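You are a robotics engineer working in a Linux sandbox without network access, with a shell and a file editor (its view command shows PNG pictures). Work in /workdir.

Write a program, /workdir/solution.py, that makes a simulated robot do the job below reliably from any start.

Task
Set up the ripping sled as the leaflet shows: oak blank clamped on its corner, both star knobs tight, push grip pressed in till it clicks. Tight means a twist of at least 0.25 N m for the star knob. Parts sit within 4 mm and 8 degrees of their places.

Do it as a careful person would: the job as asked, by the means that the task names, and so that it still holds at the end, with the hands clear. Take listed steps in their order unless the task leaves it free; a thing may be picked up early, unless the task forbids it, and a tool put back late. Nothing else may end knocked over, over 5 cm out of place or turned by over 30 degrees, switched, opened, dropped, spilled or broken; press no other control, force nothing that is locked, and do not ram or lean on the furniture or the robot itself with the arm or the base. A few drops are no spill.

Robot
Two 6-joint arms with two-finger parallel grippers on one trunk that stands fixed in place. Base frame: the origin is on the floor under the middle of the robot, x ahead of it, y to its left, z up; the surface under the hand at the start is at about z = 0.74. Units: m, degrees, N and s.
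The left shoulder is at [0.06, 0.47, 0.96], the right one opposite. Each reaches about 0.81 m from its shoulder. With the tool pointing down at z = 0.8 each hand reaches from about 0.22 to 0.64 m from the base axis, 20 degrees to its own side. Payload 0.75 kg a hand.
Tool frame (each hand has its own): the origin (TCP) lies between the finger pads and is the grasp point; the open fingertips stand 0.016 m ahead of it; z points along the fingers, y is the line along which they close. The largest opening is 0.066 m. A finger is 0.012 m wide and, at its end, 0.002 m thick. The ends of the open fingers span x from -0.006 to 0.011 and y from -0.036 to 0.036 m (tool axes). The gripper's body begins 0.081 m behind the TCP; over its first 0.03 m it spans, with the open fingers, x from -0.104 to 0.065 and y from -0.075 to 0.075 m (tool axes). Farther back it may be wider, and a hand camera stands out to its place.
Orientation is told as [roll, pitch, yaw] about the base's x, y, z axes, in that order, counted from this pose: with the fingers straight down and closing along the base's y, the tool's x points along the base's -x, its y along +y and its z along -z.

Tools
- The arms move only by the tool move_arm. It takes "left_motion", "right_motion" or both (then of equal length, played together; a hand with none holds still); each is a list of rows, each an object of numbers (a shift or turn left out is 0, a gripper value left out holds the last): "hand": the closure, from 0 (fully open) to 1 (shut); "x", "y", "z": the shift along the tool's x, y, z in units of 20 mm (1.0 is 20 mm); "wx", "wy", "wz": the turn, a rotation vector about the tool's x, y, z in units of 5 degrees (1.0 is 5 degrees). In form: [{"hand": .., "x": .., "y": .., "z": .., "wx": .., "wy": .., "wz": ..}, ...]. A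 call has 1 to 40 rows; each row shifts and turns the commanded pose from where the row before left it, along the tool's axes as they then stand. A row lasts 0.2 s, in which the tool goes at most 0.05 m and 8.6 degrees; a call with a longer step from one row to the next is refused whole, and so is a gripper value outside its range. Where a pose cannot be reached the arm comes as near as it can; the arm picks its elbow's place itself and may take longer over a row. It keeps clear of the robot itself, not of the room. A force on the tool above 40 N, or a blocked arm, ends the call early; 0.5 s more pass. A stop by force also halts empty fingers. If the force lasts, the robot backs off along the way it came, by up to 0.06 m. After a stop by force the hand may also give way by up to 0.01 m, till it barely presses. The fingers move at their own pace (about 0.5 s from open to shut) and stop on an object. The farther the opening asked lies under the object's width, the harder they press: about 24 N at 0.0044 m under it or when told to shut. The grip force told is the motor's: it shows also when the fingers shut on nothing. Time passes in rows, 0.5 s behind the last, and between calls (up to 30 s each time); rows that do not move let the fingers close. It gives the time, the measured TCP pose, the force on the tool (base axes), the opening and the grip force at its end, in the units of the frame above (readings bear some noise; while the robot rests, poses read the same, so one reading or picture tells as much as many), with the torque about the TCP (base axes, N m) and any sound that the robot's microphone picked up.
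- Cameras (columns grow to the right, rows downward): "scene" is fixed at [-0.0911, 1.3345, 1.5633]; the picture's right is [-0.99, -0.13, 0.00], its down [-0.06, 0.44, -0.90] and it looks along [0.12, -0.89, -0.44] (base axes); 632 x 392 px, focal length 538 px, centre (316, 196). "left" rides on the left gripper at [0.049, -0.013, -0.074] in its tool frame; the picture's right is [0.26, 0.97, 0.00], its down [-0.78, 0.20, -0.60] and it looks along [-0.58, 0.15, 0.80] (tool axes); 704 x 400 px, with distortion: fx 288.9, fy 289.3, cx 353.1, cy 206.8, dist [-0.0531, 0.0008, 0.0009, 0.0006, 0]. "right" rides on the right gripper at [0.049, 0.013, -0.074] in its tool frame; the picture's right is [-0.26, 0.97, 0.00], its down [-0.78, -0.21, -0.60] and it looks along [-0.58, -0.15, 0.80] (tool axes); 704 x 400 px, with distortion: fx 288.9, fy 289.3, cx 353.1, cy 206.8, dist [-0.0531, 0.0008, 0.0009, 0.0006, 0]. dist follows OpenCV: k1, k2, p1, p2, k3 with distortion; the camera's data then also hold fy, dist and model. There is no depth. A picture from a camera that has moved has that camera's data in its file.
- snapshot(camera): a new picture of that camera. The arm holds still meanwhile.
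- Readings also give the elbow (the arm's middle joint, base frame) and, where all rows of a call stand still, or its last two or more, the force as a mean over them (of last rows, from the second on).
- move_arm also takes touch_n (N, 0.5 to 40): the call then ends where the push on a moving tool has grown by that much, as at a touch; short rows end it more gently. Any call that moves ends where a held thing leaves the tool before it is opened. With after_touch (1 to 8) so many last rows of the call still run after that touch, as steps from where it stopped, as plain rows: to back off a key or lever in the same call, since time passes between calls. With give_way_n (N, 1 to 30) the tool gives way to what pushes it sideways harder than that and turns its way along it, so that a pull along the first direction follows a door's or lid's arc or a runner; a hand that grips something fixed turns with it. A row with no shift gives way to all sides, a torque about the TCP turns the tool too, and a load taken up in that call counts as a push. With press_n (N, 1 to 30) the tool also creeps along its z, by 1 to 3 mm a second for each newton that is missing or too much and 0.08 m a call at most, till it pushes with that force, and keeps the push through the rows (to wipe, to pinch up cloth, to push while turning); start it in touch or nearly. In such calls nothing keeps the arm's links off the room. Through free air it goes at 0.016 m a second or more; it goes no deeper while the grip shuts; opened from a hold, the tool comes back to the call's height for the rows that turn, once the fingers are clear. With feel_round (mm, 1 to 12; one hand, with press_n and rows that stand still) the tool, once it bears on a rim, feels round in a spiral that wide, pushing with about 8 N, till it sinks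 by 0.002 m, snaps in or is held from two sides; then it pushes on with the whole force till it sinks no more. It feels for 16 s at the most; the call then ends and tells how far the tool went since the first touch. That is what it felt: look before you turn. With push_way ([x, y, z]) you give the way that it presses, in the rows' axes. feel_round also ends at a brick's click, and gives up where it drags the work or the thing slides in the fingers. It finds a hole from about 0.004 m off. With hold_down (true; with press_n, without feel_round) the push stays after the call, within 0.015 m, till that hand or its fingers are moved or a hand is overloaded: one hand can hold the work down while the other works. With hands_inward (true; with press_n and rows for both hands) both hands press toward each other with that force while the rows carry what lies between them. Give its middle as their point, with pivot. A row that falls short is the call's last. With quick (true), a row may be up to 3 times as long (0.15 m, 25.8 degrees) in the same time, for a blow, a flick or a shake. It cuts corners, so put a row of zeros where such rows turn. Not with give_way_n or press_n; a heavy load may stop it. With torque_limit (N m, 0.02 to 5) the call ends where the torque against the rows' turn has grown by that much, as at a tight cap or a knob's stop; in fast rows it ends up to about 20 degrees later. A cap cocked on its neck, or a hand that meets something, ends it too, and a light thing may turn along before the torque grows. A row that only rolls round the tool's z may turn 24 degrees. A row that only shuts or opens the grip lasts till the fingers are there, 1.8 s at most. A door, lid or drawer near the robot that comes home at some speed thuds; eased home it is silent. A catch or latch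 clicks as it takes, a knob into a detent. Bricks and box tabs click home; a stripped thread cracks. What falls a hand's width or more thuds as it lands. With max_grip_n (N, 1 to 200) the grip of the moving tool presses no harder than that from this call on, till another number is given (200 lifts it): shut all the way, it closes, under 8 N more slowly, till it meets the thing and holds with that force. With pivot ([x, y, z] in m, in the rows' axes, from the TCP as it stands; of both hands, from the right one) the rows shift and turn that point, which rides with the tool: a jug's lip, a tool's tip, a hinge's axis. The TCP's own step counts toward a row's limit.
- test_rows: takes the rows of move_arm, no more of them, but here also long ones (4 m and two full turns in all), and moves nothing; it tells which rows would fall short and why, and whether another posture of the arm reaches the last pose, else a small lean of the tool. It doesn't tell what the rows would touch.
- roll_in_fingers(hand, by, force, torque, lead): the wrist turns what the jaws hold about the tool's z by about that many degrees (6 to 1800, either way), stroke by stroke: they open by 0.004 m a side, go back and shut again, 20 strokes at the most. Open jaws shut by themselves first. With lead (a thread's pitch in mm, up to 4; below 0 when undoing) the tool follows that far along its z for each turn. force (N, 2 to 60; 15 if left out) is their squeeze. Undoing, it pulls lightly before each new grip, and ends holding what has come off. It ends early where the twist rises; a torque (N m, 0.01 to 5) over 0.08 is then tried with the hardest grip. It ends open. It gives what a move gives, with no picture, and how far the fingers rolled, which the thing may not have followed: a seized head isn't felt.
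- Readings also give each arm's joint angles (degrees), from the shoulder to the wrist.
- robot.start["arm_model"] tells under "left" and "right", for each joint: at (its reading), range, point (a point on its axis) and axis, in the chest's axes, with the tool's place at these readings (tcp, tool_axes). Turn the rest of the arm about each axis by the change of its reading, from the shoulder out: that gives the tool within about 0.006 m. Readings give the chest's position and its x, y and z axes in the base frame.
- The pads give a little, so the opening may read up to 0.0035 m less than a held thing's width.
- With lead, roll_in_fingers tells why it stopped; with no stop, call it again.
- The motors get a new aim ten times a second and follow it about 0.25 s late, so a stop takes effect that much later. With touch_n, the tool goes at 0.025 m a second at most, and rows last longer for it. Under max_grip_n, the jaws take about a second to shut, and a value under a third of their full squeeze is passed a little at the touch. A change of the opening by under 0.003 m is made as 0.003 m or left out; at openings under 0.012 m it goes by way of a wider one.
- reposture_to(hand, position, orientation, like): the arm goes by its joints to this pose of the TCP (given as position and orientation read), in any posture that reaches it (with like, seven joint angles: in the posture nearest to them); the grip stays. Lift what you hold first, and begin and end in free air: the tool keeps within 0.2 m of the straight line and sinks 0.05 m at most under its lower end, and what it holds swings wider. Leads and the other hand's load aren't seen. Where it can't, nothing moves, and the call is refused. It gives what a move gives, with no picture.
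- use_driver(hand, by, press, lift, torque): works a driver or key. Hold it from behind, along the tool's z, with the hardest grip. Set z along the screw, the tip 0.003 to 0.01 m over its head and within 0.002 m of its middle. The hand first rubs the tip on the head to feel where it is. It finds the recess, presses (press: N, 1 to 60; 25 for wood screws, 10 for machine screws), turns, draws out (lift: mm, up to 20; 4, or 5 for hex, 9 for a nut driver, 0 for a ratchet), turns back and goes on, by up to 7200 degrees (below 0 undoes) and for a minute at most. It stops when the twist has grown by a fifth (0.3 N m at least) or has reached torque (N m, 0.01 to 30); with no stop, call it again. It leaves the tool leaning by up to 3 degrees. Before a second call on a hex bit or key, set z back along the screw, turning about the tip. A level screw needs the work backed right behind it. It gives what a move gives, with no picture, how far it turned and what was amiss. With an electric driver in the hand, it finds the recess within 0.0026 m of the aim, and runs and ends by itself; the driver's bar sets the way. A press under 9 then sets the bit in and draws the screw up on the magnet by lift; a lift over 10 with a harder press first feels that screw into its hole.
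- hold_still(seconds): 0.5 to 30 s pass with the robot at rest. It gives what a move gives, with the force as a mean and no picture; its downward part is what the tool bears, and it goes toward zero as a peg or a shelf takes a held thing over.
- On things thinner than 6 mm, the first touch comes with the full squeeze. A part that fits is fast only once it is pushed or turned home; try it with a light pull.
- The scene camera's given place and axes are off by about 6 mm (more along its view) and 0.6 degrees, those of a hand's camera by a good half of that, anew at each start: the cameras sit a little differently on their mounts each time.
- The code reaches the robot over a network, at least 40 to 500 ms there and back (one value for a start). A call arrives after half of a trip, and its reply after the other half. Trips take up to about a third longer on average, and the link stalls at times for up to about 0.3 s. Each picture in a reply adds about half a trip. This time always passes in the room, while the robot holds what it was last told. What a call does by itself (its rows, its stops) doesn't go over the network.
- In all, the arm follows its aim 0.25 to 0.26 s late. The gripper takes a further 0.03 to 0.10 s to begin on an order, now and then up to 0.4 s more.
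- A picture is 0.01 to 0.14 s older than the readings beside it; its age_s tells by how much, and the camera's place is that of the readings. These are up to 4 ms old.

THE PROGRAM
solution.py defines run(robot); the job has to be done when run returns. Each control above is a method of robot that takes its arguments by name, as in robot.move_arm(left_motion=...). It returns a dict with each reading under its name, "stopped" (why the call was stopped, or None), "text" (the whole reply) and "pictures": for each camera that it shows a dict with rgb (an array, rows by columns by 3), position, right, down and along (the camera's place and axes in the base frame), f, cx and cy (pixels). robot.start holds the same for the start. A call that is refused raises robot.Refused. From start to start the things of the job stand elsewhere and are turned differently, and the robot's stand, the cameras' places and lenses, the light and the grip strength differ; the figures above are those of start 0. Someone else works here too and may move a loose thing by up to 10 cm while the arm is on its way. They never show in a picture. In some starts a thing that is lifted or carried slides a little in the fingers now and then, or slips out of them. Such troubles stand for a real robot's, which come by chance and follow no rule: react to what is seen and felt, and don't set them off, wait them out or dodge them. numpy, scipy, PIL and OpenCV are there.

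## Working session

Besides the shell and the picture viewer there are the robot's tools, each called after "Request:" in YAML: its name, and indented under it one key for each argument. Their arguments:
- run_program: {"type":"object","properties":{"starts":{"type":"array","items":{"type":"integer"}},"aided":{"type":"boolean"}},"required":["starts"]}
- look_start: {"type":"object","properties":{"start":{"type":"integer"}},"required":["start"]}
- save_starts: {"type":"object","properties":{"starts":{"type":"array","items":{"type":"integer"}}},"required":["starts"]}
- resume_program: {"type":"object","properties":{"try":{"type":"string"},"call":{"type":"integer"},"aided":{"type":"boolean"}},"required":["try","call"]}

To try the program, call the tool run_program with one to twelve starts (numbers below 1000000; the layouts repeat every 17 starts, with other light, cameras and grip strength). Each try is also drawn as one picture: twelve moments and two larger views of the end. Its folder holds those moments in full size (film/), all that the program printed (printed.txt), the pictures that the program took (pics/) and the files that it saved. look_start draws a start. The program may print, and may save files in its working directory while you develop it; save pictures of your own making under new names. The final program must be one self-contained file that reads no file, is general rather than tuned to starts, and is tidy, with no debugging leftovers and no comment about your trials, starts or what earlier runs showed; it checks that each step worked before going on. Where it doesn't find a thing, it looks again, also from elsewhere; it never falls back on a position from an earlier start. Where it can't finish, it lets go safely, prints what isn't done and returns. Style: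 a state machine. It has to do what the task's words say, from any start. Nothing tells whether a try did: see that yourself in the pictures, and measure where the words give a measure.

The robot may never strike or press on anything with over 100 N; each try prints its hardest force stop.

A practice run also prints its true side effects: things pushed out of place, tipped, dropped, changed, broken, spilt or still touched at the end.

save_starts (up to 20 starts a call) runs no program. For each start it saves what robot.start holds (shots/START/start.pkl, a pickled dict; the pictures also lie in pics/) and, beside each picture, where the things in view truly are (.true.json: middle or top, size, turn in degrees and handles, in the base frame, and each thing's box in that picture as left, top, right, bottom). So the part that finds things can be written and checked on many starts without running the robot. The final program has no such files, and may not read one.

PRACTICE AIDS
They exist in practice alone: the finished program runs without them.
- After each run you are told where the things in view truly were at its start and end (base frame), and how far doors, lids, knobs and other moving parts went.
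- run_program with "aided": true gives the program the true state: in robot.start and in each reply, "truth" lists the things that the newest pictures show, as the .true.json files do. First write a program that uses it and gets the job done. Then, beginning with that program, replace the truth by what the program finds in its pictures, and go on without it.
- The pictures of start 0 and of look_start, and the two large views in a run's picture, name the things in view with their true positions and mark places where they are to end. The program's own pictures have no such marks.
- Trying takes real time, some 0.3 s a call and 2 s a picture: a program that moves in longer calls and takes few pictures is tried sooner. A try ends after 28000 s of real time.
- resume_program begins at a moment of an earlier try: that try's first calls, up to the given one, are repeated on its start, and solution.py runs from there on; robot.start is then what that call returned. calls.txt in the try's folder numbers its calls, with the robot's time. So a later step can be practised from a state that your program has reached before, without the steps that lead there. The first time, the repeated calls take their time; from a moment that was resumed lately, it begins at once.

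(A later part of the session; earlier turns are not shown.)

```bash
cd /workdir; cat src/j_rig.py
```

```text
from i_plan import *


# ---------------------------------------------------------------- the robot at the table

TABLE = 0.74
LOOK = unit([0, -0.42, 1])
# Views for the left arm: the spot from a middle, the camera's distance, and the tool's swing, tilt and roll.
SLED_VIEWS = [(0, 0, 0.3, 0, 0, 0), (0, 0, 0.24, 30, 15, -60), (0, 0, 0.24, -30, 15, 60), (0, 0, 0.22, 0, 35, 0),
              (0, 0, 0.27, 0, 10, 100)]
TABLE_VIEWS = [(-0.18, 0.04, 0.32, 0, 0, -45), (-0.22, 0.2, 0.32, 0, -20, -20), (-0.17, 0.33, 0.32, 0, -10, 10),
               (0, 0.3, 0.32, 0, 0, 60), (0.02, 0.36, 0.32, 0, 25, 0), (0.18, 0.36, 0.32, 0, 15, 0),
               (0.18, 0.2, 0.32, 30, 15, -30), (0.17, 0, 0.32, 0, 20, -30)]
CLOSE_VIEWS = [(0, 0, 0.18, 0, 15, -60), (0, 0, 0.18, 0, 15, 50)]
NEAR_VIEWS = [(0, 0, 0.3, 0, 0, -70), (0, 0, 0.27, 0, 10, 0), (0, 0, 0.3, 0, 0, 70)]


class Lost(Trouble):
    """A thing that isn't where it was thought to be."""

    def __init__(self, thing):
        super().__init__(f"the {thing.kind.name} isn't where it was")
        self.thing = thing


def upright(turn):
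    """The tool's turn with its tilt taken out."""
    axis = np.cross(turn[:, 2], -UP)
    return rot(unit(axis) * math.atan2(norm(axis), -turn[2, 2])) @ turn


class Rig:
    """Both arms and what they know of the table: how they get about, and how they look at things."""

    def __init__(self, robot):
        self.link = Link(robot)
        self.arms = self.link.arms
        self.table, self.gauge, self.sled, self.things, self.missing = TABLE, None, None, [], []
        self.clutter = np.full(Space.X.shape, 0.18, np.float32)
        self.bare = np.zeros(Space.X.shape, bool)
        self.remap()

    # ------------------------------------------------------------ getting about

    def chart(self, but=(), extra=()):
        standing = [thing for thing in self.things if thing.carrier not in self.arms and thing not in but]
        return Space(self.table, self.clutter, self.bare, bodies(standing) + list(extra))

    def remap(self, *but):
        self.space = self.chart(but)

    def other(self, arm):
        return self.arms[1 - self.arms.index(arm)]

    def load(self, arm):
        return next((thing for thing in self.things if thing.carrier is arm), None)

    def hull(self, arm):
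        """Points all over the gripper and what it holds."""
        load = self.load(arm)
        return np.vstack([BODY_SKIN, *on_fingers(FINGER_SKIN, arm.width if load else OPEN)]
                         + ([apply(load.local, load.kind.cloud[::5])] if load else []))

    def travel(self, arm, goal, width=None):
        """Goes to these joint readings, over all that stands in the way."""
        points, ways = self.hull(arm), []
        if width is not None:
            arm.hand = 1 - width / OPEN
        for lifts in sorted(itertools.product((0, 4, 8, 14, 22), repeat=2), key=sum):
            corners = [arm.q] + [q - [0, lift * DEG, 0, 0, 0, 0] for q, lift in zip((arm.q, goal), lifts) if lift] + [goal]
            poses = arm.pose(np.vstack([np.linspace(a, b, 3 + int(np.abs(a - b).max() / 0.04))
                                        for a, b in zip(corners, corners[1:])]))
            height = (poses[:, 2, :3] @ points.T).min(1) + poses[:, 2, 3] - self.table
            clear = np.minimum(self.space.clear(poses, points), height - 0.06)
            along = np.r_[0, np.cumsum(np.linalg.norm(np.diff(poses[:, :3] @ [0.08, 0, 0, 1], axis=0), axis=1))]
            need = np.minimum(np.minimum(clear[0] + 0.3 * along, clear[-1] + 0.3 * (along[-1] - along)), 0.03)
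            ways.append(((clear - need).min() - sum(lifts) * 0.05 * MM, corners))
            if (clear - need).min() > -3 * MM:
                break
        if max(way[0] for way in ways) < -6 * MM: say("   tight travel", max(way[0] for way in ways) / MM)  #dev
        arm.move(*max(ways, key=lambda way: way[0])[1][1:])

    def park(self, arm):
        goal = arm.joints(frame(rot_z(-0.3 * arm.sign) @ DOWN, arm.shoulder + [0.27, 0.02 * arm.sign, 0.09]))[0]
        if np.abs(goal - arm.q).max() > 0.12:
            self.travel(arm, goal)

    def use(self, arm):
        """Readies one arm for work, and gets the other out of its way."""
        self.remap()
        self.park(self.other(arm))
        arm.sync()

    def vantage(self, arm, point, distance, turn):
        """Joint readings at which the camera looks at a point from about so far, the tool turned about like this."""
        options = np.array(list(itertools.product(range(-40, 41, 10), range(-30, 51, 10), (1, 1.2, 1.45, 1.75))))
        outward = rot_z(heading(point - arm.shoulder))
        poses = np.tile(np.eye(4), (len(options), 1, 1))
        poses[:, :3, :3] = outward @ spin(1, -options[:, 1] * DEG) @ outward.T @ spin(2, options[:, 0] * DEG) @ turn
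        ahead = arm.seat[:3, 3] + distance * options[:, 2:] * (arm.seat[:3, :3] @ LOOK)
        poses[:, :3, 3] = point - (poses[:, :3, :3] @ ahead[..., None])[..., 0]
        q, spare = arm.joints(poses)
        fine = (spare > 0.01) & (arm.room(q) > 8 * DEG) & (self.space.clear(poses, self.hull(arm)) > 0.018)
        cost = (((options - [0, 0, 1]) / [20, 10, 0.12]) ** 2).sum(1)
        return q[fine][cost[fine].argmin()] if fine.any() else None

    # ------------------------------------------------------------ looking

    def look(self, arm):
        picture = self.link.call("snapshot", camera=arm.side)["pictures"][arm.side]
        LOG["pics"].append(dict(n=LOG["count"], side=arm.side, q=arm.q, w=arm.width, cam=arm.camera(), seat=arm.seat, tool=arm.pose(), truth=self.link.reply.get("truth"), tag="", items=[], things=[(t.kind.name, t.pose) for t in self.things], jpg=cv2.imencode(".jpg", np.asarray(picture["rgb"])[..., ::-1], [cv2.IMWRITE_JPEG_QUALITY, 96, cv2.IMWRITE_JPEG_SAMPLING_FACTOR, cv2.IMWRITE_JPEG_SAMPLING_FACTOR_444])[1], meta={k: v for k, v in picture.items() if k != "rgb"}))  #dev
        return Sight(arm, picture).mask()

    def tour(self, arm, middle, views, spin_by=0):
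        """Takes these views round a point, as far as the arm can."""
        sights, side = [], -arm.sign
        for x, y, distance, swing, tilt, roll in views:
            point = middle + [x, side * y, 0]
            turn = rot_z(heading(point - arm.shoulder) + side * swing * DEG) @ rot_y(-tilt * DEG) @ DOWN
            q = self.vantage(arm, point, distance, turn @ rot_z(side * (roll + spin_by) * DEG))
            if q is not None:
                self.travel(arm, q, None if self.load(arm) else OPEN)
                sights.append(self.look(arm))
        return sights

    def view(self, arm, thing, turn):
        """Pictures of a resting thing from close by: of its middle, or of both ends of a long one."""
        sights, half = [], thing.kind.cloud[:, 1].max() * thing.pose[:3, 1] * 0.8
        for point in [thing.middle + half, thing.middle - half] if thing.kind is BLANK else [thing.middle]:
            q = self.vantage(arm, point, 0.165, upright(turn))
            if q is not None:
                self.travel(arm, q, OPEN)
                sights.insert(0, self.look(arm))
        sights = sights or self.tour(arm, thing.middle, NEAR_VIEWS[1:2])
        if not sights:
            raise Trouble(f"there is no way to look at the {thing.kind.name}")
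        return sights

    def assembly(self):
        """The sled and the parts that sit snugly in it, as one shape."""
        shape = Shape()
        shape.join(SLED.shape, np.eye(4), 1)
        for thing in self.things:
            if thing.snug:
                shape.join(thing.kind.shape, thing.local, 3)
        return shape

    def lock(self, sight, reach):
        """The sled's match in a picture, within so many millimetres of its place; None if it isn't plain to see."""
        cov, shape, pose = 4 * self.gauge.doubt(sight), self.assembly(), self.sled.pose
        others = bodies([thing for thing in self.things if not thing.snug], self.sled)
        others.append((GRIPPER, self.other(sight.arm).pose()))
        match = fit([(sight.view, sight.camera, others)], shape, pose, cov, (5, 3, 2, 1.2, 0.8, 0.8))
        if reach and match.count > 20 and (match.score < 0.64 or cov[3, 3] > DEG ** 2):
            wide = roam(sight, shape, pose, cov + spread(5, 5, 0, 0, 0, 3), others, reach)
            say("   roamed", match.score, "->", wide.score, wide.count, gap(pose, wide.pose) / U6)  #dev
            match = wide if wide.merit > max(match.merit + 0.04, 0.56) and wide.count > 80 else match
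        say("   sled", match.score, match.count, gap(pose, match.pose) / U6)  #dev
        return match if match.merit > 0.54 else None

    def fix(self, sight, reach=0):
        """Corrects the sled's place and the arm's errors by a picture; gives the sled's pose as that one shows it."""
        self.gauge.loosen(0.5 * MM, 0.2 * DEG)
        match = self.lock(sight, reach)
        if match is None:
            return None
        shown("fix", (SLED, match.pose))  #dev
        moved = gap(self.sled.pose, match.pose)
        if norm(moved[:2]) > 3 * MM or abs(moved[5]) > DEG:
            self.gauge.loosen(norm(moved[:2]), abs(moved[5]))
        seen = inv(sight.camera) @ match.pose
        self.gauge.learn([(sight.arm, sight.q, seen, match.info)])
        return sight.camera @ seen

    def regain(self, arm):
        """Finds the sled again from farther off."""
        for view in NEAR_VIEWS:
            for sight in self.tour(arm, self.sled.pose[:3, 3], [view]):
                if self.fix(sight, 42) is not None:
                    return self.remap()
                match = find_sled(sight, self.assembly(), self.table, spread(20, 20, 1, 0.3, 0.3, 8))
                if match.score > 0.58 and match.count > 150:
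                    self.gauge.move(match.pose)
                    self.fix(sight)
                    return self.remap()
        raise Trouble("the sled isn't to be seen")

    def refit(self, thing, sights):
        """A resting thing's match in pictures from close by, the newest first."""
        kind, others, widths = thing.kind, bodies(self.things, thing), (6, 4, 2, 1.2, 0.8)
        square = squared(kind, thing.pose, self.table)
        prior = thing.pose if square is None else square
        shifts = np.array([shift(x, y) for x in np.arange(-9, 10, 3) * MM for y in np.arange(-9, 10, 3) * MM])
        scores = scan(sights[0].view, kind.shape, inv(sights[0].camera) @ prior, inv(prior) @ shifts @ prior, 9)
        starts, match = [prior] + peaks(scores, shifts @ prior, 2, 4 * MM), NO_MATCH
        if square is not None:
            match = best(lay_over(kind, start, resting(kind, start, 3, 4, 0.5, 0.2), sights, others, widths) for start in starts)
        if kind is WASHER and 0 < match.score < 0.6 and len(sights) > 1:
            match = best([match, lay_over(kind, match.pose, resting(kind, square, 3, 4, 0.5, 0.2), sights[:1], others, widths)])
        if kind.leans or match.score < 0.66:
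            askew = best(lay_over(kind, start, resting(kind, start, 3, 4, 3, 6), sights, others, widths)
                         for start in starts + [thing.pose])
            sunk = apply(askew.pose, kind.cloud)[:, 2].min() < self.table - 1.2 * MM
            say("   askew", match.score, askew.score, gap(prior, askew.pose) / U6)  #dev
            match = askew if askew.merit > match.merit + (0.1 if sunk else 0.04) else match
        say("   locate", kind.name, match.score, match.sureness, match.count, gap(prior, match.pose) / U6)  #dev
        return match

    def locate(self, thing, sights):
        """Sets a resting thing's pose by pictures from close by, the newest first."""
        match = self.refit(thing, sights)
        shown("locate", (thing.kind, match.pose))  #dev
        newest = lay_over(thing.kind, match.pose, spread(1, 1, 1, 1, 1, 1), sights[:1], bodies(self.things, thing), (1.2, 0.8))
        if match.sureness < 0.38 or newest.count > 30 and newest.score < 0.3:
            raise Lost(thing)
        sunk = self.table - apply(match.pose, thing.kind.cloud)[:, 2].min() if thing.kind is WASHER else 0
        thing.place(shift(z=max(sunk - 0.2 * MM, 0)) @ match.pose, thing.carrier)

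    def behold(self, thing, sight):
        """Sets a held thing's pose in the fingers by a picture."""
        kind, others, prior = thing.kind, bodies(self.things, thing), thing.pose
        pad = inv(thing.local) @ shift(*PAD)
        cov = adjoint(pad) @ spread(1.2, 0.6, 1.2, 2, 5, 2) @ adjoint(pad).T
        slides = np.array([pad @ frame(rot_y(a * DEG), mm(x, 0, z)) @ inv(pad)
                           for a in range(-36, 37, 6) for x in range(-12, 13, 3) for z in range(-9, 13, 3)])
        scores = scan(sight.view, kind.shape, inv(sight.camera) @ prior, slides, 11, 100)
        stayed, *slid = [lay_over(kind, prior @ slide, cov, [sight], others, (6, 4, 2, 1.2, 0.8, 0.8))
                         for slide in [np.eye(4)] + peaks(scores, slides, 3, 4 * MM)]
        least = np.clip(0.58, stayed.score + 0.1, stayed.score + 0.17)
        match = best([stayed] + [match for match in slid if match.score > least and match.evidence > stayed.evidence + 10])
        say("   behold" if match is stayed else "   SLID", kind.name, match.score, match.count, gap(prior @ pad, match.pose @ pad) / U6, [round(m.score, 2) for m in [stayed] + slid])  #dev
        shown("behold", (kind, match.pose))  #dev
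        if match.merit > 0.42:
            thing.place(match.pose, thing.carrier)

    def witness(self, thing, goal):
        """Sets a long held thing's pose by the other hand's picture of its end and the sled, which it hides from its own."""
        holder, arm, reach = thing.carrier, self.other(thing.carrier), thing.kind.cloud[:, 1].max()
        end = min(apply(goal, [(0, reach, 0), (0, -reach, 0)]), key=lambda point: norm(point - arm.shoulder))
        hand = [(GRIPPER, holder.pose())]
        self.space = self.chart(extra=hand + [(thing.kind.shape, thing.pose)])
        arm.sync()
        for sight in self.tour(arm, end, [(0, 0, 0.18, 0, 0, -45)]):
            sled = self.fix(sight, 21)
            if sled is None:
                self.regain(arm)
                break
            match = best(lay_over(thing.kind, thing.pose @ shift(y=y), spread(2, 3, 2, 1.5, 2, 1.5), [sight],
                                  bodies(self.things, thing) + hand, (6, 4, 2, 1.2, 0.8, 0.8)) for y in mm(0, -5, 5, -10, 10))
            say("   witness", match.score, match.count, gap(thing.pose, match.pose) / U6, "z", (match.pose - thing.pose)[:3, 3] / MM)  #dev
            shown("witness", (thing.kind, match.pose))  #dev
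            if match.merit > 0.5:
                thing.place(self.sled.pose @ inv(sled) @ match.pose, holder)
        self.remap()

    def observe(self, thing, seated):
        """Looks at a held part and its seat, which is given in the sled's frame; gives the seat as the hand will find it."""
        sight, sled = self.look(thing.carrier), None
        self.behold(thing, sight)
        if thing.kind is BLANK:
            self.witness(thing, self.sled.pose @ seated)
        else:
            sled = self.fix(sight, 9)
        return (self.sled.pose if sled is None else sled) @ seated

    def is_seated(self, arm, thing, seated):
        """Looks at a part that was let go in its seat, which is given in the sled's frame, and notes where it truly is."""
        self.use(arm)
        kind, sights = thing.kind, self.view(arm, thing, arm.pose()[:3, :3])
        if self.fix(sights[0], 21) is None:
            self.regain(arm)
        fell = norm(gap(self.sled.pose @ seated, thing.pose)[:3]) > 12 * MM
        for again in (True,) if fell else (False, True):
            sights = sights + self.tour(arm, thing.middle, CLOSE_VIEWS) if again else sights
            goal, others = self.sled.pose @ seated, bodies(self.things, thing)
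            snug = lay_over(kind, goal, resting(kind, goal, 0.7, 2, 0.3, 0.5), sights, others, (3, 2, 1.2, 0.8))
            free = best(lay_over(kind, start, spread(2, 2, 2, 4, 4, 4), sights, others, (6, 4, 2, 1.2, 0.8))
                        for start in (goal, thing.pose, shift(z=8 * MM) @ goal))
            say("   SEATED?", kind.name, snug.score, snug.count, gap(goal, snug.pose) / U6, "free", free.score, gap(goal, free.pose) / U6)  #dev
            shown("seated", (kind, (snug if snug.merit > free.merit - 0.1 else free).pose))  #dev
            for match in (snug, free):
                off = gap(goal, match.pose)
                if match.merit > max(0.42, free.merit - 0.1) and norm(off[:3]) < 3.2 * MM and norm(off[3:]) < 7 * DEG:
                    thing.place(match.pose, self.gauge, kind in (VEE, STOP, GRIP, POST, BLANK))
                    return True
            if free.merit > (0.45 if again else max(0.58, snug.merit + 0.22)):
                thing.place(free.pose)
                return False
        raise Lost(thing)

    # ------------------------------------------------------------ looking round

    def overview(self, arm):
        """A picture that shows the sled, and the sled's pose in it."""
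        for x, y in ((0.48, 0), (0.45, 0.15), (0.45, -0.15), (0.6, 0), (0.35, 0)):
            for sight in self.tour(arm, np.array([x, y, self.table]), [(0, 0, 0.39, 0, 0, -45)]):
                match = find_sled(sight, SLED.shape, self.table, spread(20, 20, 15, 4, 4, 8))
                if match.score > 0.66 and match.count > 250:
                    return sight, match.pose
        raise Trouble("the sled isn't to be seen")

    def calibrate(self):
        """Finds the sled, and from views of it, how far the arms and their cameras are from their readings."""
        sightings, taken = [], []
        for arm in self.arms:
            self.use(arm)
            first, pose = self.overview(arm)
            if arm is self.arms[0]:
                level = frame(rot_z(heading(pose[:3, 0])), [*pose[:2, 3], self.table]) @ SLED.rests[0]
                self.gauge = Gauge(self.arms, level)
                self.sled = Thing(SLED, level, self.gauge)
                self.things = [self.sled]
                self.clutter[np.hypot(Space.X - level[0, 3], Space.Y - level[1, 3]) < 0.33] = 0.1
                self.remap()
            sights = [first] + self.tour(arm, self.sled.pose[:3, 3], SLED_VIEWS)
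            arm.seat, score = find_mount([sight.unmask().view for sight in sights[:3]], arm.width, arm.seat)
            say("mount", arm.side, score)  #dev
            count = 0
            for sight in sights:
                match = self.lock(sight.mask(), 42)
                if match and match.score > 0.68 and match.count > 60:
                    sightings.append((arm, sight.q, inv(sight.camera) @ match.pose, match.info))
                    self.gauge.learn(sightings, afresh=True)
                    count += 1
            if count < 3 or score < 0.55:
                raise Trouble(f"the {arm.side} camera couldn't be set by the sled")
            taken += sights + self.tour(arm, self.sled.pose[:3, 3], TABLE_VIEWS)
        for sight in taken:
            match = self.lock(sight, 0) if all(sight.q is not q for _, q, _, _ in sightings) else None
            if match and match.score > 0.72 and match.count > 150:
                sightings.append((sight.arm, sight.q, inv(sight.camera) @ match.pose, match.info))
        self.gauge.learn(sightings, afresh=True)
        self.gauge.anchor()
        self.table = (self.sled.pose @ inv(SLED.rests[0]))[2, 3]
        say("errors", [arm.errors[5:11] / DEG for arm in self.arms], "sled", self.sled.pose[:3, 3] / MM)  #dev
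        return taken

    def lacking(self, kind):
        return kind.count - sum(thing.kind is kind for thing in self.things)

    def take_stock(self, sights):
        """Adds the things that these pictures show on the table and that aren't known yet, and maps the rest."""
        for kind in filter(self.lacking, KINDS):
            seeds = seeds_for(kind, sights, self.table, self.things, self.lacking(kind))
            self.things += find(kind, seeds, sights, self.things, self.lacking(kind))
        self.map_table(sights)

    def map_table(self, sights):
        """Notes what else stands on the table, and the bare table among the kit."""
        heights, bare = carve(sights, self.table, self.things)
        self.clutter = heights * ~(footprints(self.things, self.table, 0.012) & (heights < 0.03))
        among = np.zeros(heights.shape, np.uint8)
        corners = np.argwhere(footprints(self.things, self.table, 0.008))[:, ::-1].astype(np.int32)
        cv2.fillConvexPoly(among, cv2.convexHull(corners), 1)
        self.bare = (bare | footprints(self.things[1:], self.table, 0.012)) & (cv2.dilate(among, np.ones((13, 13))) > 0)
        self.remap()

    def ground(self):
        """The table with the known things on it."""
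        return Space(self.table, np.zeros_like(self.clutter), self.bare, bodies(self.things), True)

    def suspects(self, kind, spot, reach, sights):
        """The places within so far of a spot where the pictures hint at a thing of this kind, the likeliest first."""
        ground, turns, places = self.ground(), lies(kind), []
        tiles = [spot + [x, y, 0] for x, y in itertools.product(np.arange(-12, 13) * 0.1, repeat=2) if math.hypot(x, y) <= reach]
        away = cv2.distanceTransform(np.uint8(~self.bare), cv2.DIST_L2, 3) * Space.CELL
        guesses = [fallen(kind, turns, tile, 48 * MM, sights, ground, False) for tile in tiles
                   if PLATFORM[0] < tile[0] < 0.86 and abs(tile[1]) < 0.8 and away[Space.cells(tile)] < 0.22]
        poses = peaks(*map(np.concatenate, zip(*guesses)), 50, 8 * MM) if guesses else []

        def promise(match):
            foreign = self.clutter[Space.cells(apply(match.pose, kind.cloud))].mean() > 0.015
            return match.sureness - 0.3 * min(norm(apply(match.pose, kind.middle) - spot), 0.3) - 0.12 * foreign

        for match in sorted(likeliest(kind, poses, 7, sights, ground, self.things), key=promise, reverse=True):
            middle = apply(match.pose, kind.middle)
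            if match.sureness > 0.34 and middle[0] > PLATFORM[0] + 0.02 and all(norm(middle - place) > 0.025 for place in places):
                say("   suspect", match.sureness, middle / MM, "lying", kind.lying(match.pose))  #dev
                places.append(middle)
        return places

    def miss(self, thing):
        """Takes a thing off the map and puts it on the list of those to look for."""
        thing.place(thing.pose)
        self.things.remove(thing)
        self.missing.append(thing)

    def recheck(self, spot, sights):
        """Misses the loose parts near a spot that aren't in their places in these pictures."""
        for thing in [thing for thing in self.things if thing.kind.pinches and not thing.carrier]:
            if norm(thing.middle - spot) < 0.06 + thing.kind.radius:
                match = lay_over(thing.kind, thing.pose, resting(thing.kind, thing.pose, 3, 5, 1.5, 3), sights,
                                 bodies(self.things, thing), (6, 4, 2, 1.2, 0.8))
                say("   recheck", thing.kind.name, match.sureness, match.count)  #dev
                if match.count > 150 and match.sureness < 0.33:
                    self.miss(thing)

    def close_ups(self, kind, spot):
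        """Pictures of a spot, from as close by as suits a thing of this kind."""
        arm = min(self.arms, key=lambda arm: norm(arm.shoulder - spot))
        self.use(arm)
        return self.tour(arm, spot, [(0, 0, 0.15 + kind.radius, 0, 10, roll) for roll in (-75, 0, 75)])

    def examine(self, kind, spot, reach, least):
        """Looks from close by for a thing of this kind within so far of a spot, however it lies; tells if it is there."""
        sights = self.close_ups(kind, spot)
        self.recheck(spot, sights)
        match = pick_out(kind, spot, reach, sights, self.ground(), self.things)
        say("   examined", match.sureness, match.merit, apply(match.pose, kind.middle) / MM, "lying", kind.lying(match.pose), "up", match.pose[2, :3])  #dev
        if sights: shown("examine", (kind, match.pose))  #dev
        thing = Thing(kind, match.pose)
        if match.sureness < least + 0.08 * (self.clutter[Space.cells(thing.middle)] > 0.012):
            return False
        closer = self.refit(thing, sights)
        thing.place((closer if closer.merit > match.merit - 0.08 else match).pose)
        self.things.append(thing)
        self.clutter[footprints([thing], self.table, 0.015)] = 0
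        return True

    def fill_gaps(self, sights):
        """Has a closer look where the survey's pictures hint at the washers' rail or a part that is still lacking."""
        if self.lacking(WASHER):
            self.things = [thing for thing in self.things if thing.kind is not RAIL]
            places = self.suspects(RAIL, self.sled.pose[:3, 3], 1.2, sights)[:2]
            self.take_stock(sights + [sight for place in places for sight in self.close_ups(RAIL, place)])
        for kind in KINDS:
            places = self.suspects(kind, self.sled.pose[:3, 3], 1.2, sights) if kind.pinches and self.lacking(kind) else []
            for place in places[:3]:
                if self.lacking(kind):
                    self.examine(kind, place, 28 * MM, 0.5)

    def seek(self, kind, spot, rounds):
        """Looks for a missing thing round the spot where it was last, and then all over the table; less choosy each round."""
        sights, seen, least, sled = [], [], 0.46 - 0.025 * rounds, self.sled.pose[:3, 3]
        spot = np.r_[spot[:2], self.table]
        near, far = sorted(self.arms, key=lambda arm: norm(arm.shoulder - spot))
        for arms, point, views, reach in (([near], spot, NEAR_VIEWS, 0.15), ([far], spot, NEAR_VIEWS, 0.45),
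                                          ([near, far], sled, TABLE_VIEWS, 1.2)):
            for arm in arms:
                self.use(arm)
                sights += self.tour(arm, point, views, (0, 35, -35)[rounds % 3])
            places = [place for place in self.suspects(kind, spot, reach, sights)
                      if all(norm(place - other) > 0.025 for other in seen)][:4 if point is sled else 2]
            if any(self.examine(kind, place, 28 * MM, least) for place in places):
                return True
            if not seen and self.examine(kind, spot, 72 * MM, least):
                return True
            seen += places + [spot]
        return False
```

```bash
cd /workdir; cat src/k_hands.py
```

```text
from j_rig import *


# ---------------------------------------------------------------- handling

TIGHT = 0.25


class Hands(Rig):
    """The motions that the job is made of."""

    def opening(self, hold, tool, most):
        """The widest opening, up to so much over the part's width, at which the hand can come and go."""
        poses = np.array([shift(*hold.way_out(tool) * way) @ tool for way in mm(0, 10, 22, 35)])
        widths = np.minimum(hold.width + np.arange(most, SLACK - MM, -4 * MM), OPEN)
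        return max(widths, key=lambda width: min(self.space.gripper(poses, width).min(), 4 * MM))

    def approach(self, thing, hold, tool, sights=None):
        """Brings the open fingers to just short of a part, by a last look if there are earlier ones."""
        arm, around = hold.arm, self.chart([thing])
        whole, self.space = self.space, around
        width, out = self.opening(hold, tool, (12 if hold.shallow else 24) * MM), hold.way_out(tool)
        above = max((apply(thing.pose, thing.kind.cloud) - apply(tool, PAD)) @ UP) if out[2] == 1 else 0.02
        self.space = whole
        self.travel(arm, arm.joints(shift(*out * (above + 0.022)) @ tool)[0], width)
        arm.glide(shift(*out * 0.018) @ tool)
        self.space = around
        if sights:
            self.locate(thing, [self.look(arm)] + sights)
            tool = thing.pose @ hold.grasp
        arm.glide(shift(*out * (4 if hold.shallow else 1) * MM) @ tool, 0.006)
        return tool

    def take(self, thing, hold, insist):
        """Takes a thing up; tells False, with nothing touched, if the hold doesn't suit the way it turns out to lie."""
        arm, planned = hold.arm, thing.pose @ hold.grasp
        self.use(arm)
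        sights = self.view(arm, thing, planned[:3, :3])
        self.locate(thing, sights)
        tool = thing.pose @ hold.grasp
        before, now = strain(hold, self.chart([thing]), np.array([planned, tool]), Planner.LIFT)
        if now > before + 2 and not insist:
            return False
        tool = self.approach(thing, hold, tool, sights)
        arm.settle(tool, PAD, MM, 1.3 * MM, short=3 * MM * hold.shallow)
        if hold.shallow:
            arm.drop(arm.pose()[2, 3] - tool[2, 3] + 2 * MM)
            arm.bear(2, PAD)
        self.grasp(thing, hold)
        thing.place(self.in_fingers(thing, hold), arm)
        hold.width = hold.least
        self.lift(thing, hold, Planner.LIFT)
        return True

    def lift(self, thing, hold, height):
        """Lifts what the fingers hold; lets go again if that is too heavy to be the part."""
        arm, tool = hold.arm, hold.arm.pose()
        arm.glide(shift(z=height) @ tool)
        self.check_grip(thing, hold)
        if arm.slack()[1] < -2.25 * DEG:
            arm.glide(tool)
            thing.place(thing.pose)
            self.withdraw(hold)
            raise Lost(thing)

    def grasp(self, thing, hold):
        arm = hold.arm
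        arm.grip(0)
        say("   grip", arm.width / MM, "of", hold.least / MM, "tool moved", gap(thing.pose @ hold.grasp, arm.pose()) / U6)  #dev
        if not hold.least - 4.5 * MM < arm.width < hold.width + 4 * MM:
            self.withdraw(hold)
            raise Trouble(f"the fingers missed the {thing.kind.name}")

    def in_fingers(self, thing, hold):
        """A thing's pose once the fingers have squared it up between them."""
        pad = hold.arm.pose() @ shift(*PAD)
        off = gap(pad, thing.pose @ hold.grasp @ shift(*PAD)) * [1, 0, 1, 0, 1, 0]
        return pad @ nudge(off) @ inv(hold.shut @ shift(*PAD))

    def check_grip(self, thing, hold):
        if hold.arm.width < max(hold.width - 12 * MM, 4 * MM):
            raise Lost(thing)

    def release(self, hold):
        hold.arm.sync()
        hold.arm.grip(self.opening(hold, hold.arm.pose(), 12 * MM))

    def withdraw(self, hold):
        """Opens the fingers and takes them off the part."""
        self.release(hold)
        tool = hold.arm.pose()
        hold.arm.glide(shift(*hold.way_out(tool) * 0.035) @ tool, 0.01)
        self.remap()

    def hover(self, thing, hold, pose):
        """Brings a held part high over a pose, and looks how it sits in the fingers."""
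        arm = hold.arm
        q, spare = arm.joints(np.array([shift(z=z) @ pose @ inv(thing.local) for z in mm(55, 40, 20)]))
        self.travel(arm, q[np.argmax(np.r_[spare[:-1] > 6 * MM, True])])
        self.check_grip(thing, hold)
        sight = self.look(arm)
        self.behold(thing, sight)
        return sight

    def lower(self, thing, goal, floor):
        """Lowers a held part, steering it gently, till it is so high over its goal or bears on something; gives its height."""
        arm, aim = thing.carrier, apply(goal, thing.kind.middle)
        while thing.middle[2] > aim[2] + floor:
            before, askew = thing.middle, rotvec(goal[:3, :3] @ thing.pose[:3, :3].T)
            aside = unit((aim - before)[:2]) * np.clip(norm((aim - before)[:2]) - 0.7 * MM, 0, 1.2 * MM)
            turn = frame(rot(unit(askew) * np.clip(norm(askew) - 0.7 * DEG, 0, DEG)))
            down = min(4 * MM, before[2] - aim[2] - floor + 2 * MM)
            arm.follow([shift(*before + [*aside, -down]) @ turn @ shift(*-before) @ arm.pose()], 0.003)
            if thing.middle[2] > before[2] - MM:
                arm.bear(4, thing.local[:3, 3])
            say("      lower", (thing.middle - aim) / MM, gap(goal, thing.pose)[3:] / DEG, arm.slack() / DEG)  #dev
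            if thing.middle[2] > before[2] - MM:
                break
        return thing.middle[2] - aim[2]

    def set_down(self, thing, hold, target):
        """Puts a held thing on the table."""
        arm = hold.arm
        arm.glide(shift(z=6 * MM) @ target @ inv(thing.local), 0.008)
        arm.settle(shift(z=4 * MM) @ target @ inv(thing.local), PAD, 2 * MM, 3 * MM, 3)
        height = self.lower(thing, target, -3 * MM)
        say("   set down", gap(target, thing.pose) / U6)  #dev
        if height > 5 * MM:
            raise Trouble("the spot on the table isn't free")
        thing.place(shift(*(thing.middle - apply(target, thing.kind.middle))[:2]) @ target)
        self.withdraw(hold)

    def enter(self, thing, hold, seat, seated, aside):
        """Lines a held part up over its seat, which is given in the sled's frame, and starts it in; gives that in the room."""
        arm, goal, over = hold.arm, self.sled.pose @ seated, shift(*aside, seat.depth + 7 * MM)
        for _ in range(3):
            arm.glide(over @ goal @ inv(thing.local), 0.008)
            self.check_grip(thing, hold)
            goal = self.observe(thing, seated)
            if norm(gap(over @ goal, thing.pose) / [1, 1, 2, 12, 12, 12]) < 6 * MM:
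                break
        mouth = shift(*aside, seat.depth) @ goal
        arm.settle(mouth @ inv(thing.local), thing.local[:3, 3], 0.4 * MM, 1.5 * MM, 9, 3 * MM)
        arm.drop(thing.pose[2, 3] - mouth[2, 3] + 1.5 * MM)
        say("   entered", (thing.pose - mouth)[:3, 3] / MM)  #dev
        return shift(*aside) @ goal

    def insert(self, thing, hold, seat, seated, aside):
        """Puts a held part into its seat; tells whether it went far enough in to be let go."""
        arm, enough = hold.arm, min(seat.depth - 3.5 * MM, 6.5 * MM)
        goal = self.enter(thing, hold, seat, seated, aside)
        if self.lower(thing, goal, seat.ease - MM) > enough and thing.kind not in (WASHER, BLANK):
            arm.feel(8, 3)
            self.gauge.loosen(3 * MM, DEG)
            say("   felt", (thing.middle - apply(goal, thing.kind.middle)) / MM)  #dev
            self.lower(thing, shift(*(thing.pose - goal)[:2, 3]) @ goal, seat.ease - MM)
        self.check_grip(thing, hold)
        goal = self.observe(thing, seated)
        off = thing.middle - apply(goal, thing.kind.middle)
        if thing.kind is WASHER and norm(off[:2]) < 1.3 * MM:
            # The fingertips reach lower than the washer, and come to rest on the bar first.
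            enough = max(enough, thing.pose[2, 3] - apply(arm.pose(), FINGER_TIP * MM)[:, 2].min() + MM)
        say("   IN" if off[2] < enough else "   NOT IN", off / MM, gap(goal, thing.pose)[3:] / DEG)  #dev
        if thing.kind is BLANK and off[2] < enough:
            arm.settle(goal @ inv(thing.local), thing.local[:3, 3], 1.2 * MM, 2 * MM, 4)
        self.park(self.other(arm))
        return off[2] < enough

    def start_thread(self, thing, hold, seat, seated, aside):
        """Sets a held knob on its stud and turns it with a light push; tells whether the thread has caught it."""
        arm, point = hold.arm, apply(thing.local, mm(0, 0, 18))
        goal = self.enter(thing, hold, seat, seated, aside)
        self.lower(thing, goal, seat.depth)
        arm.bear(3, point)
        say("   bears", (thing.pose - goal)[:3, 3] / MM)  #dev
        seat.turned = self.orbit(arm, point, 60 * DEG, 0.01, 3)
        say("   threaded", (thing.pose - goal)[:3, 3] / MM)  #dev
        if arm.is_held(point):
            return True
        self.orbit(arm, point, -seat.turned - 8 * DEG, 0.01)
        return False

    def push_home(self, thing, seat):
        """Presses on the top of a seated part with the shut fingertips till it clicks; tells whether it did."""
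        self.remap(thing)
        top, pushes = apply(self.sled.pose @ seat.pose, [0, 0, thing.kind.cloud[:, 2].max()]), []
        tips = mm((-1.3, 0, 16), (8.4, 0, 16))
        for arm, yaw, tilt in itertools.product(self.arms, circle(12), np.arange(-48, 49, 6) * DEG):
            turn = rot_z(heading(top - arm.shoulder) + yaw) @ rot_y(tilt) @ DOWN
            point = tips[(tips @ turn[2]).argmin()] if tilt else tips.mean(0)
            hold = Hold(arm, thing.kind, inv(thing.pose) @ frame(turn, top - turn @ point), 0.0, 0)
            hold.cost = strain(hold, self.space, thing.pose @ hold.grasp, 0.04) + 2 * abs(math.sin(yaw))
            pushes.append((hold, point))
        hold, point = min(pushes, key=lambda push: push[0].cost)
        if hold.cost == np.inf:
            raise Trouble(f"no hand can press on the {thing.kind.name}")
        arm = hold.arm
        self.use(arm)
        self.locate(thing, self.view(arm, thing, (thing.pose @ hold.grasp)[:3, :3]))
        tool = thing.pose @ hold.grasp
        self.travel(arm, arm.joints(shift(z=0.025) @ tool)[0], 0.0)
        arm.glide(shift(z=4 * MM) @ tool, 0.006)
        arm.settle(shift(z=3 * MM) @ tool, point, 0.8 * MM, 2 * MM)
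        arm.glide(shift(z=-MM) @ tool, 0.003)
        self.link.clicked = False
        for force in (4, 8, 13, 18, 24, 30, 34):
            arm.bear(force, point)
            off = apply(arm.pose(), point) - apply(tool, point)
            say("   push", force, off / MM, np.array(arm.readings["wrist_force"]))  #dev
            if self.link.clicked or norm(off[:2]) > 7 * MM:
                break
        arm.sync()
        arm.glide(shift(z=0.03) @ arm.pose())
        self.gauge.loosen(2 * MM, DEG)
        return self.link.clicked

    def orbit(self, arm, point, angle, pace, force=0, **options):
        """Turns the hand clockwise round the upright through a point of it; gives how far it went before any stop."""
        done = 0.0
        while abs(angle - done) > 3 * DEG:
            step = float(np.clip(angle - done, -65 * DEG, 65 * DEG))
            start, axis = arm.pose(), shift(*apply(arm.pose(), point))
            poses = [axis @ frame(rot_z(-a)) @ inv(axis) @ start for a in np.linspace(0, step, 8)[1:]]
            stopped = arm.follow(poses, pace, force, **options)
            went = -rotvec(arm.pose()[:3, :3] @ start[:3, :3].T)[2]
            say("      orbit", went / DEG, (apply(arm.pose(), point) - axis[:3, 3]) / MM, arm.slack() / DEG, "twist", self.twist(arm, point), stopped and self.link.reply["stopped"][:90])  #dev
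            done += went
            if stopped or abs(went) < abs(step) / 2 or self.twist(arm, point) > 1.3 * TIGHT:
                break
        return done

    def twist(self, arm, point):
        """The torque against a clockwise turn round the upright through a point of the tool."""
        lever = arm.pose()[:3, :3] @ point
        return float(arm.readings["ft_torque"][2] - np.cross(lever, arm.readings["wrist_force"])[2])

    def spot_knob(self, thing, sights, rise):
        """Sets the place of a knob on its stud by pictures, given how sure its height is; tells whether it is there."""
        pose = thing.pose
        starts = [pose @ frame(rot_z(a)) for a in np.arange(0, 60, 15) * DEG]
        match = best(lay_over(KNOB, start, resting(KNOB, start, 2, 10, rise, 0.5), sights, bodies(self.things, thing),
                              (6, 4, 2, 1.2, 0.8)) for start in starts)
        say("   knob", match.score, match.count, gap(pose, match.pose)[:3] / MM)  #dev
        shown("knob", (KNOB, match.pose))  #dev
        if match.merit > 0.42:
            thing.place(frame(pose[:3, :3], match.pose[:3, 3]), self.gauge)
        return match.merit > 0.42

    def regrip(self, thing, hold, seated):
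        """Takes a knob on its stud anew, which is given in the sled's frame; gives the knob's axis as a point of the tool."""
        arm, pose = hold.arm, self.sled.pose @ seated
        pose[:2, 3] = thing.pose[:2, 3]
        tool, axis = pose @ hold.grasp, shift(*pose[:3, 3])
        thing.place(pose, self.gauge)
        back = rotvec(tool[:3, :3] @ arm.pose()[:3, :3].T)[2] % (2 * math.pi)
        off = gap(axis @ frame(rot_z(back)) @ inv(axis) @ arm.pose(), tool)
        near = norm(off[:3]) < 6 * MM and norm(off[3:]) < 6 * DEG and back < 270 * DEG
        if near:
            arm.follow([axis @ frame(rot_z(a - back)) @ inv(axis) @ tool for a in np.linspace(0, back, 25)[1:]], 0.03)
        if not near or not self.spot_knob(thing, [self.look(arm)], 0.8):
            self.leave()
            self.use(arm)
            sights = self.view(arm, thing, tool[:3, :3])
            if self.fix(sights[0], 21) is None:
                self.regain(arm)
            thing.place(self.sled.pose @ seated, self.gauge)
            if not (self.spot_knob(thing, sights, 0.8) or self.spot_knob(thing, self.tour(arm, thing.middle, CLOSE_VIEWS), 3)):
                raise Lost(thing)
            self.approach(thing, hold, thing.pose @ hold.grasp)
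            self.spot_knob(thing, [self.look(arm)], 0.8)
        arm.settle(thing.pose @ hold.grasp, PAD, MM, 1.5 * MM, 4)
        self.grasp(thing, hold)
        return apply(inv(arm.pose()), apply(self.in_fingers(thing, hold), mm(0, 0, 18)))

    def tighten(self, arm, point):
        """Turns a knob on by small steps, bearing down so that the sled stays; gives how far, and the most twist held."""
        arm.bear(8, point)
        turned, twists, held = 0.0, [0.0], 0.0
        while len(twists) < 15 and held < 2 * TIGHT:
            turned += self.orbit(arm, point, 3.5 * DEG, 0.005, 8)
            twists.append(self.twist(arm, point))
            held = max(held, min(twists[-2:]))
        return turned, held

    def leave(self):
        """Lifts both hands clear of whatever they are close to."""
        self.remap()
        for arm in self.arms:
            if self.space.gripper(arm.pose(), arm.width) < 12 * MM:
                arm.glide(shift(z=0.035) @ arm.pose(), 0.01)
```

```bash
cd /workdir; cat src/l_job.py; cat t57.py; cat x11.py; cat mkres.py; cat x9b.txt
```

```text
from k_hands import *


# ---------------------------------------------------------------- the job

def pair(kind, x, y, z, depth, **more):
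    return [Seat(kind, x, side * y, z, depth, **more) for side in (1, -1)]


def leaflet():
    """The leaflet's steps in their order, each with its seats."""
    return [pair(VEE, -32, 70, -8, 8), pair(STOP, -32, 129, -14, 14), [Seat(GRIP, 38, 0, -12.8, 13)],
            pair(POST, 44, 70, -13, 13), [Seat(BLANK, -32, 0, 29, 30, roll=45)], pair(BAR, 10, 70, 50, 26),
            pair(WASHER, 10, 70, 66, 10, ease=5.5), pair(KNOB, 10, 70, 67.5, 8.5, ease=7.3, sweep=4)]


# Where to aim beside a seat's middle, try after try, in millimetres.
ROSETTE = mm((0, 0), (0, 0), (0, 1.3), (0, -1.3), (1.3, 0), (-1.3, 0))


class Job:
    """The state machine. Each state is a method that gives the next one."""

    MOST_TROUBLES = 10
    MOST_SEARCHES = 3
    MOST_STOPS = 12
    MOST_STATES = 900

    def __init__(self, robot):
        self.rig, self.steps = Hands(robot), leaflet()
        self.foreman = Foreman(self.rig, self.steps)
        self.plan, self.seat, self.seated, self.trouble, self.lost = Plan(), None, None, None, None
        self.troubles = self.doubts = self.tries = self.searches = 0

    def run(self, state):
        for _ in range(self.MOST_STATES):
            say(state.__name__.upper(), "t", round(LOG.get("clock", 0)))  #dev
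            keep(self, state)  #dev
            try:
                state = state()
            except (Trouble, ValueError) as trouble:
                say("TROUBLE", trouble, "" if isinstance(trouble, Trouble) else "CRASH" + traceback.format_exc())  #dev
                self.trouble, self.troubles = trouble, self.troubles + 1
                state = self.recover if self.troubles <= self.MOST_TROUBLES else None
            if state is None:
                break
        self.finish()

    def open_seats(self):
        return next(filter(None, ([seat for seat in step if not seat.done] for step in self.steps)), [])

    def survey(self):
        """Finds the sled, sets the arms by it, and finds the parts and what else stands on the table."""
        sights = self.rig.calibrate()
        self.rig.take_stock(sights)
        self.rig.fill_gaps(sights)
        return self.choose

    def choose(self):
        """Settles what is to be done next."""
        seats, foreman = self.open_seats(), self.foreman
        if not seats:
            return None
        self.seat, self.tries = next((seat for seat in seats if seat.thing), seats[0]), 0
        if self.seat.thing:
            return self.click if self.seat.kind is GRIP else self.tighten if self.seat.tight else self.screw
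        if max(foreman.stops.values(), default=0) > self.MOST_STOPS:
            self.trouble = f"no hand gets the {self.seat.kind.name} to its seat"
            return None
        if self.searches >= self.MOST_SEARCHES:
            return None
        if not self.rig.missing and not foreman.loose(self.seat.kind):
            self.rig.missing.append(Thing(self.seat.kind, self.rig.sled.pose))
        if self.rig.missing:
            return self.seek
        self.plan = foreman.next_move(seats)
        if self.plan is None:
            self.plan = Plan()
            raise Lost(foreman.loose(self.seat.kind)[0])
        tell_plan(self.plan)  #dev
        return self.fetch

    def seek(self):
        """Looks for a part that is missing; one that isn't needed yet is looked for again when its turn comes."""
        thing = self.rig.missing[0]
        if not self.rig.seek(thing.kind, thing.middle, self.searches) and thing.kind is self.seat.kind:
            self.searches += 1
            raise Trouble(f"the {thing.kind.name} isn't to be found")
        self.rig.missing.remove(thing)
        return self.choose

    def fetch(self):
        """Takes the part up."""
        plan = self.plan
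        self.foreman.shunned.append(plan.thing.pose @ plan.hold.grasp)
        if self.rig.take(plan.thing, plan.hold, self.doubts > 1):
            self.doubts = 0
            return self.carry
        self.foreman.shunned.pop()
        self.doubts += 1
        return self.choose

    def carry(self):
        """Brings the part over its goal; plans anew if it has slid in the fingers or the sled has moved."""
        rig, plan = self.rig, self.plan
        thing, hold, sled = plan.thing, plan.hold, rig.sled.pose
        over = shift(z=plan.seat.depth if plan.seat else 0)
        sight = rig.hover(thing, hold, over @ plan.target)
        if plan.seat and thing.kind is not BLANK and rig.fix(sight, 21) is None:
            rig.regain(hold.arm)
            rig.hover(thing, hold, over @ rig.sled.pose @ inv(sled) @ plan.target)
        if plan.seat:
            plan.target = rig.sled.pose @ inv(sled) @ plan.target
        slid = gap(hold.shut, inv(thing.local))
        if norm(slid[3:]) > 7 * DEG or norm(slid[:3]) > 5 * MM or norm(gap(sled, rig.sled.pose)[:2]) > 8 * MM:
            hold.grasp = hold.shut = inv(thing.local)
            hold.cost = 0.0
            planner, seats = self.foreman.planner(thing), self.foreman.seats(thing.kind)
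            other = planner.way([hold], plan.seat) if plan.seat else planner.indirect([hold], seats[0])
            if other.hold:
                self.plan = other
                tell_plan(self.plan)  #dev
                return self.carry
        return self.insert if plan.seat else self.set_down

    def set_down(self):
        """Puts the part on the table, to be taken anew."""
        self.foreman.stops[self.plan.thing.kind] += 1
        self.rig.set_down(self.plan.thing, self.plan.hold, self.plan.target)
        return self.choose

    def insert(self):
        """Puts the part into its seat and lets go of it."""
        rig, plan = self.rig, self.plan
        thing, hold, self.seat = plan.thing, plan.hold, plan.seat
        self.seated, aside = inv(rig.sled.pose) @ plan.target, ROSETTE[self.tries % len(ROSETTE)]
        self.tries, rig.link.clicked = self.tries + 1, False
        put_in = rig.start_thread if thing.kind is KNOB else rig.insert
        if not put_in(thing, hold, plan.seat, self.seated, aside) and not (thing.kind is GRIP and rig.link.clicked):
            if self.tries > len(ROSETTE):
                raise Trouble(f"the {thing.kind.name} doesn't go in")
            hold.arm.sync()
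            hold.arm.glide(shift(z=plan.seat.depth + 0.01 + (plan.target - thing.pose)[2, 3]) @ hold.arm.pose(), 0.006)
            plan.target = rig.sled.pose @ self.seated
            return self.carry
        thing.place(thing.pose, rig.gauge)
        rig.withdraw(hold)
        if thing.kind is KNOB:
            self.seat.thing = thing
            return self.screw
        return self.check

    def check(self):
        """Looks whether the part sits in its seat; if it doesn't, it counts as loose again."""
        rig, plan = self.rig, self.plan
        clicked = plan.thing.kind is GRIP and rig.link.clicked
        if not rig.is_seated(plan.hold.arm, plan.thing, self.seated) and not clicked:
            raise Trouble(f"the {plan.thing.kind.name} isn't in its seat")
        self.seat.thing = plan.thing
        return self.click if plan.thing.kind is GRIP and not clicked else self.tick

    def tick(self):
        """Ticks the seat off."""
        say("DONE", self.seat.kind.name)  #dev
        self.seat.done, self.foreman.shunned, self.foreman.stops = True, [], collections.Counter()
        self.troubles = self.searches = 0
        return self.choose

    def click(self):
        """Presses the push grip in till it clicks."""
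        if not self.rig.push_home(self.seat.thing, self.seat):
            raise Trouble("the push grip hasn't clicked")
        return self.tick

    def take_knob(self):
        """Takes hold of the knob on its stud for a stroke; gives the hold, the stroke's angle and the knob's axis."""
        rig, seat = self.rig, self.seat
        if seat.stroke is None:
            seat.stroke = self.foreman.planner(seat.thing).stroke(seat)
            say("STROKE", seat.stroke[0].arm.side, seat.stroke[1] / DEG, float(seat.stroke[0].cost), "tilt", math.degrees(math.acos(-seat.stroke[0].grasp[2, 2])))  #dev
        hold, angle = seat.stroke
        return hold, angle, rig.regrip(seat.thing, hold, shift(z=max(seat.height, 0)) @ seat.pose)

    def screw(self):
        """Gives the knob one stroke."""
        rig, seat = self.rig, self.seat
        hold, angle, point = self.take_knob()
        hold.arm.bear(2, point)
        went = rig.orbit(hold.arm, point, angle, 0.02, 2, **({"torque_limit": 0.2} if seat.height < 0.7 * PITCH else {}))
        seat.turned += went
        say("   turned", seat.turned / DEG)  #dev
        rig.release(hold)
        if seat.height < -seat.ease:
            raise Trouble("the star knob doesn't get tight")
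        return self.tighten if went < angle - 4 * DEG else self.screw

    def tighten(self):
        """Turns the knob on till it is tight. The other knob, if that was tight before, is then tried once more."""
        rig, seat = self.rig, self.seat
        hold, _, point = self.take_knob()
        went, twist = rig.tighten(hold.arm, point)
        seat.turned += went
        say("   TWIST", twist, "after", went / DEG, "in all", seat.turned / DEG)  #dev
        rig.release(hold)
        if twist < 1.6 * TIGHT:
            return self.screw
        rig.leave()
        if seat.height > 3 * MM:
            raise Trouble("the star knob binds before it is down")
        for twin in self.steps[-1]:
            twin.done = twin.done and seat.tight
        seat.tight = True
        return self.tick

    def recover(self):
        """Gets the hands free after a trouble."""
        rig = self.rig
        if len(rig.things) < 2:
            return self.survey
        self.lost = self.trouble.thing if isinstance(self.trouble, Lost) else None
        for arm in rig.arms:
            arm.sync()
            load, pinching = rig.load(arm), arm.hand > 0.9 and arm.width > 4 * MM
            if load and pinching and load is not self.lost:
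                return self.put_aside
            if pinching:
                arm.grip(min(arm.width + 12 * MM, OPEN))
            self.lost = load or self.lost
        rig.leave()
        return self.write_off if self.lost else self.choose

    def put_aside(self):
        """Plans to set down the part that a hand still holds after a trouble."""
        thing, hold = self.plan.thing, self.plan.hold
        self.rig.bare[footprints([Thing(thing.kind, self.plan.target)], self.rig.table, 0.01)] = False
        self.rig.lift(thing, hold, 0.03)
        hold.grasp, hold.shut, hold.cost = inv(thing.local), inv(thing.local), 0.0
        plan = self.foreman.planner(thing).indirect([hold], self.foreman.seats(thing.kind)[0])
        self.plan, self.tries = plan if plan.hold else self.plan, 0
        return self.carry

    def write_off(self):
        """Deals with a part that isn't where it was: one that fell right over its seat may have dropped into it."""
        rig, plan, lost = self.rig, self.plan, self.lost
        if lost.carrier in rig.arms and plan.seat and norm((lost.pose - plan.target)[:2, 3]) < 0.02:
            lost.place(lost.pose)
            self.seat, self.seated = plan.seat, inv(rig.sled.pose) @ plan.target
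            return self.check
        if not any(seat.thing is lost and seat.turned > 4 * math.pi for seat in self.steps[-1]):
            self.foreman.vacate(lost)
            rig.miss(lost)
        return self.choose

    def finish(self):
        """Lets go of all, takes the hands away, and tells what isn't done."""
        rig = self.rig
        try:
            for arm in rig.arms:
                if rig.load(arm):
                    rig.lower(rig.load(arm), shift(z=rig.table), 0)
                    rig.load(arm).place(rig.load(arm).pose)
                if arm.hand > 0.9:
                    arm.grip(min(arm.width + 12 * MM, OPEN))
            rig.leave()
            for arm in rig.arms:
                rig.park(arm)
        except Trouble as trouble:
            print("The hands couldn't be taken away:", trouble)
        undone = [seat.kind.name for step in self.steps for seat in step if not seat.done]
        print(f"Not done: {', '.join(undone)} ({self.trouble})" if undone else "The sled is set up.")


def run(robot):
    return debug(robot)  #dev
    job = Job(robot)
    job.run(job.survey)
from off import *
import h_find, copy
for run in sys.argv[1:]:
    log=load_log(run); keeps=sorted(log['keeps']); job=load_job(log,keeps[1]); rig=job.rig
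    sights=[sight_of(job,d) for d in log['pics'] if d['n']<=min(keeps[1],62)][:28]
    for n in (6,4,3):
        old=h_find.nearest; h_find.nearest=lambda s,k,p,c:old(s,k,p,min(c,n))
        known=[rig.sled]; txt=f"{run[4:]} n{n}"
        for kind in KINDS:
            seeds=seeds_for(kind,sights,rig.table,known,kind.count); found=[]; vals=[]
            for m in surest([m for w,s,r in seeds for m in search(kind,w,s,r,sights,bodies(known))]):
                if len(vals)<=kind.count and is_new(kind,m,sights,known+found):
                    vals.append(m.sureness)
                    if len(found)<kind.count: found.append(Thing(kind,m.pose))
            known+=found; vals+=[0]*3
            bad=any(all(norm(f.middle-t.middle)>6*MM for t in rig.things if t.kind is kind) for f in found)
            txt+=f" {kind.name[-4:]} {vals[kind.count-1]*100:.0f}/{vals[kind.count]*100:2.0f}{'!' if bad else ' '}"
        h_find.nearest=old
        print(txt,flush=True)
    del log,sights
def survey(self):
    rig = self.rig
    sights = rig.calibrate()
    rig.take_stock(sights)
    rig.things = [t for t in rig.things if t.kind not in (RAIL, WASHER)]
    rig.map_table(sights)
    rig.fill_gaps(sights)
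    say("END things", [(t.kind.name, (t.middle / MM).round().tolist()) for t in rig.things if t.kind in (RAIL, WASHER)])
    for t in self.foreman.loose(WASHER): say("END holds", len(self.foreman.planner(t).holds()))
    return None
Job.survey = survey
"""mkres.py RUN:call[:state] ... [-- extra code] -> x8.py, builds solution.py"""
import sys,pickle,os,re,subprocess
os.makedirs('v/ck',exist_ok=True); names=[]; args=sys.argv[1:]; extra=''
if '--' in args: extra=args[-1]; args=args[:args.index('--')]
for a in args:
    run,call,*state=a.split(':'); call=int(call); name=f'{run}_{call}'; names.append(name)
    log=pickle.load(open(f'runs/{run}/log.pkl','rb')); st,data=log['keeps'][call]
    line=[l for l in log['text'] if re.match(rf'\[{call}\] [A-Z_]+ t \d+',l)][-1]
    pickle.dump(dict(clutter=log['clutter'],bare=log['bare'],call=call,state=state[0] if state else st,data=data,clock=float(line.split()[-1])),open(f'v/ck/{name}.pkl','wb')); print(name,st,line)
open('x8.py','w').write(f'RESUME = {names}  #dev\n{extra}\n')
subprocess.run(['python','build.py','z','x8.py'])
plain_choose = Job.choose
def choose(self):
    return None if self.open_seats()[0].kind is KNOB else plain_choose(self)
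Job.choose = choose
```

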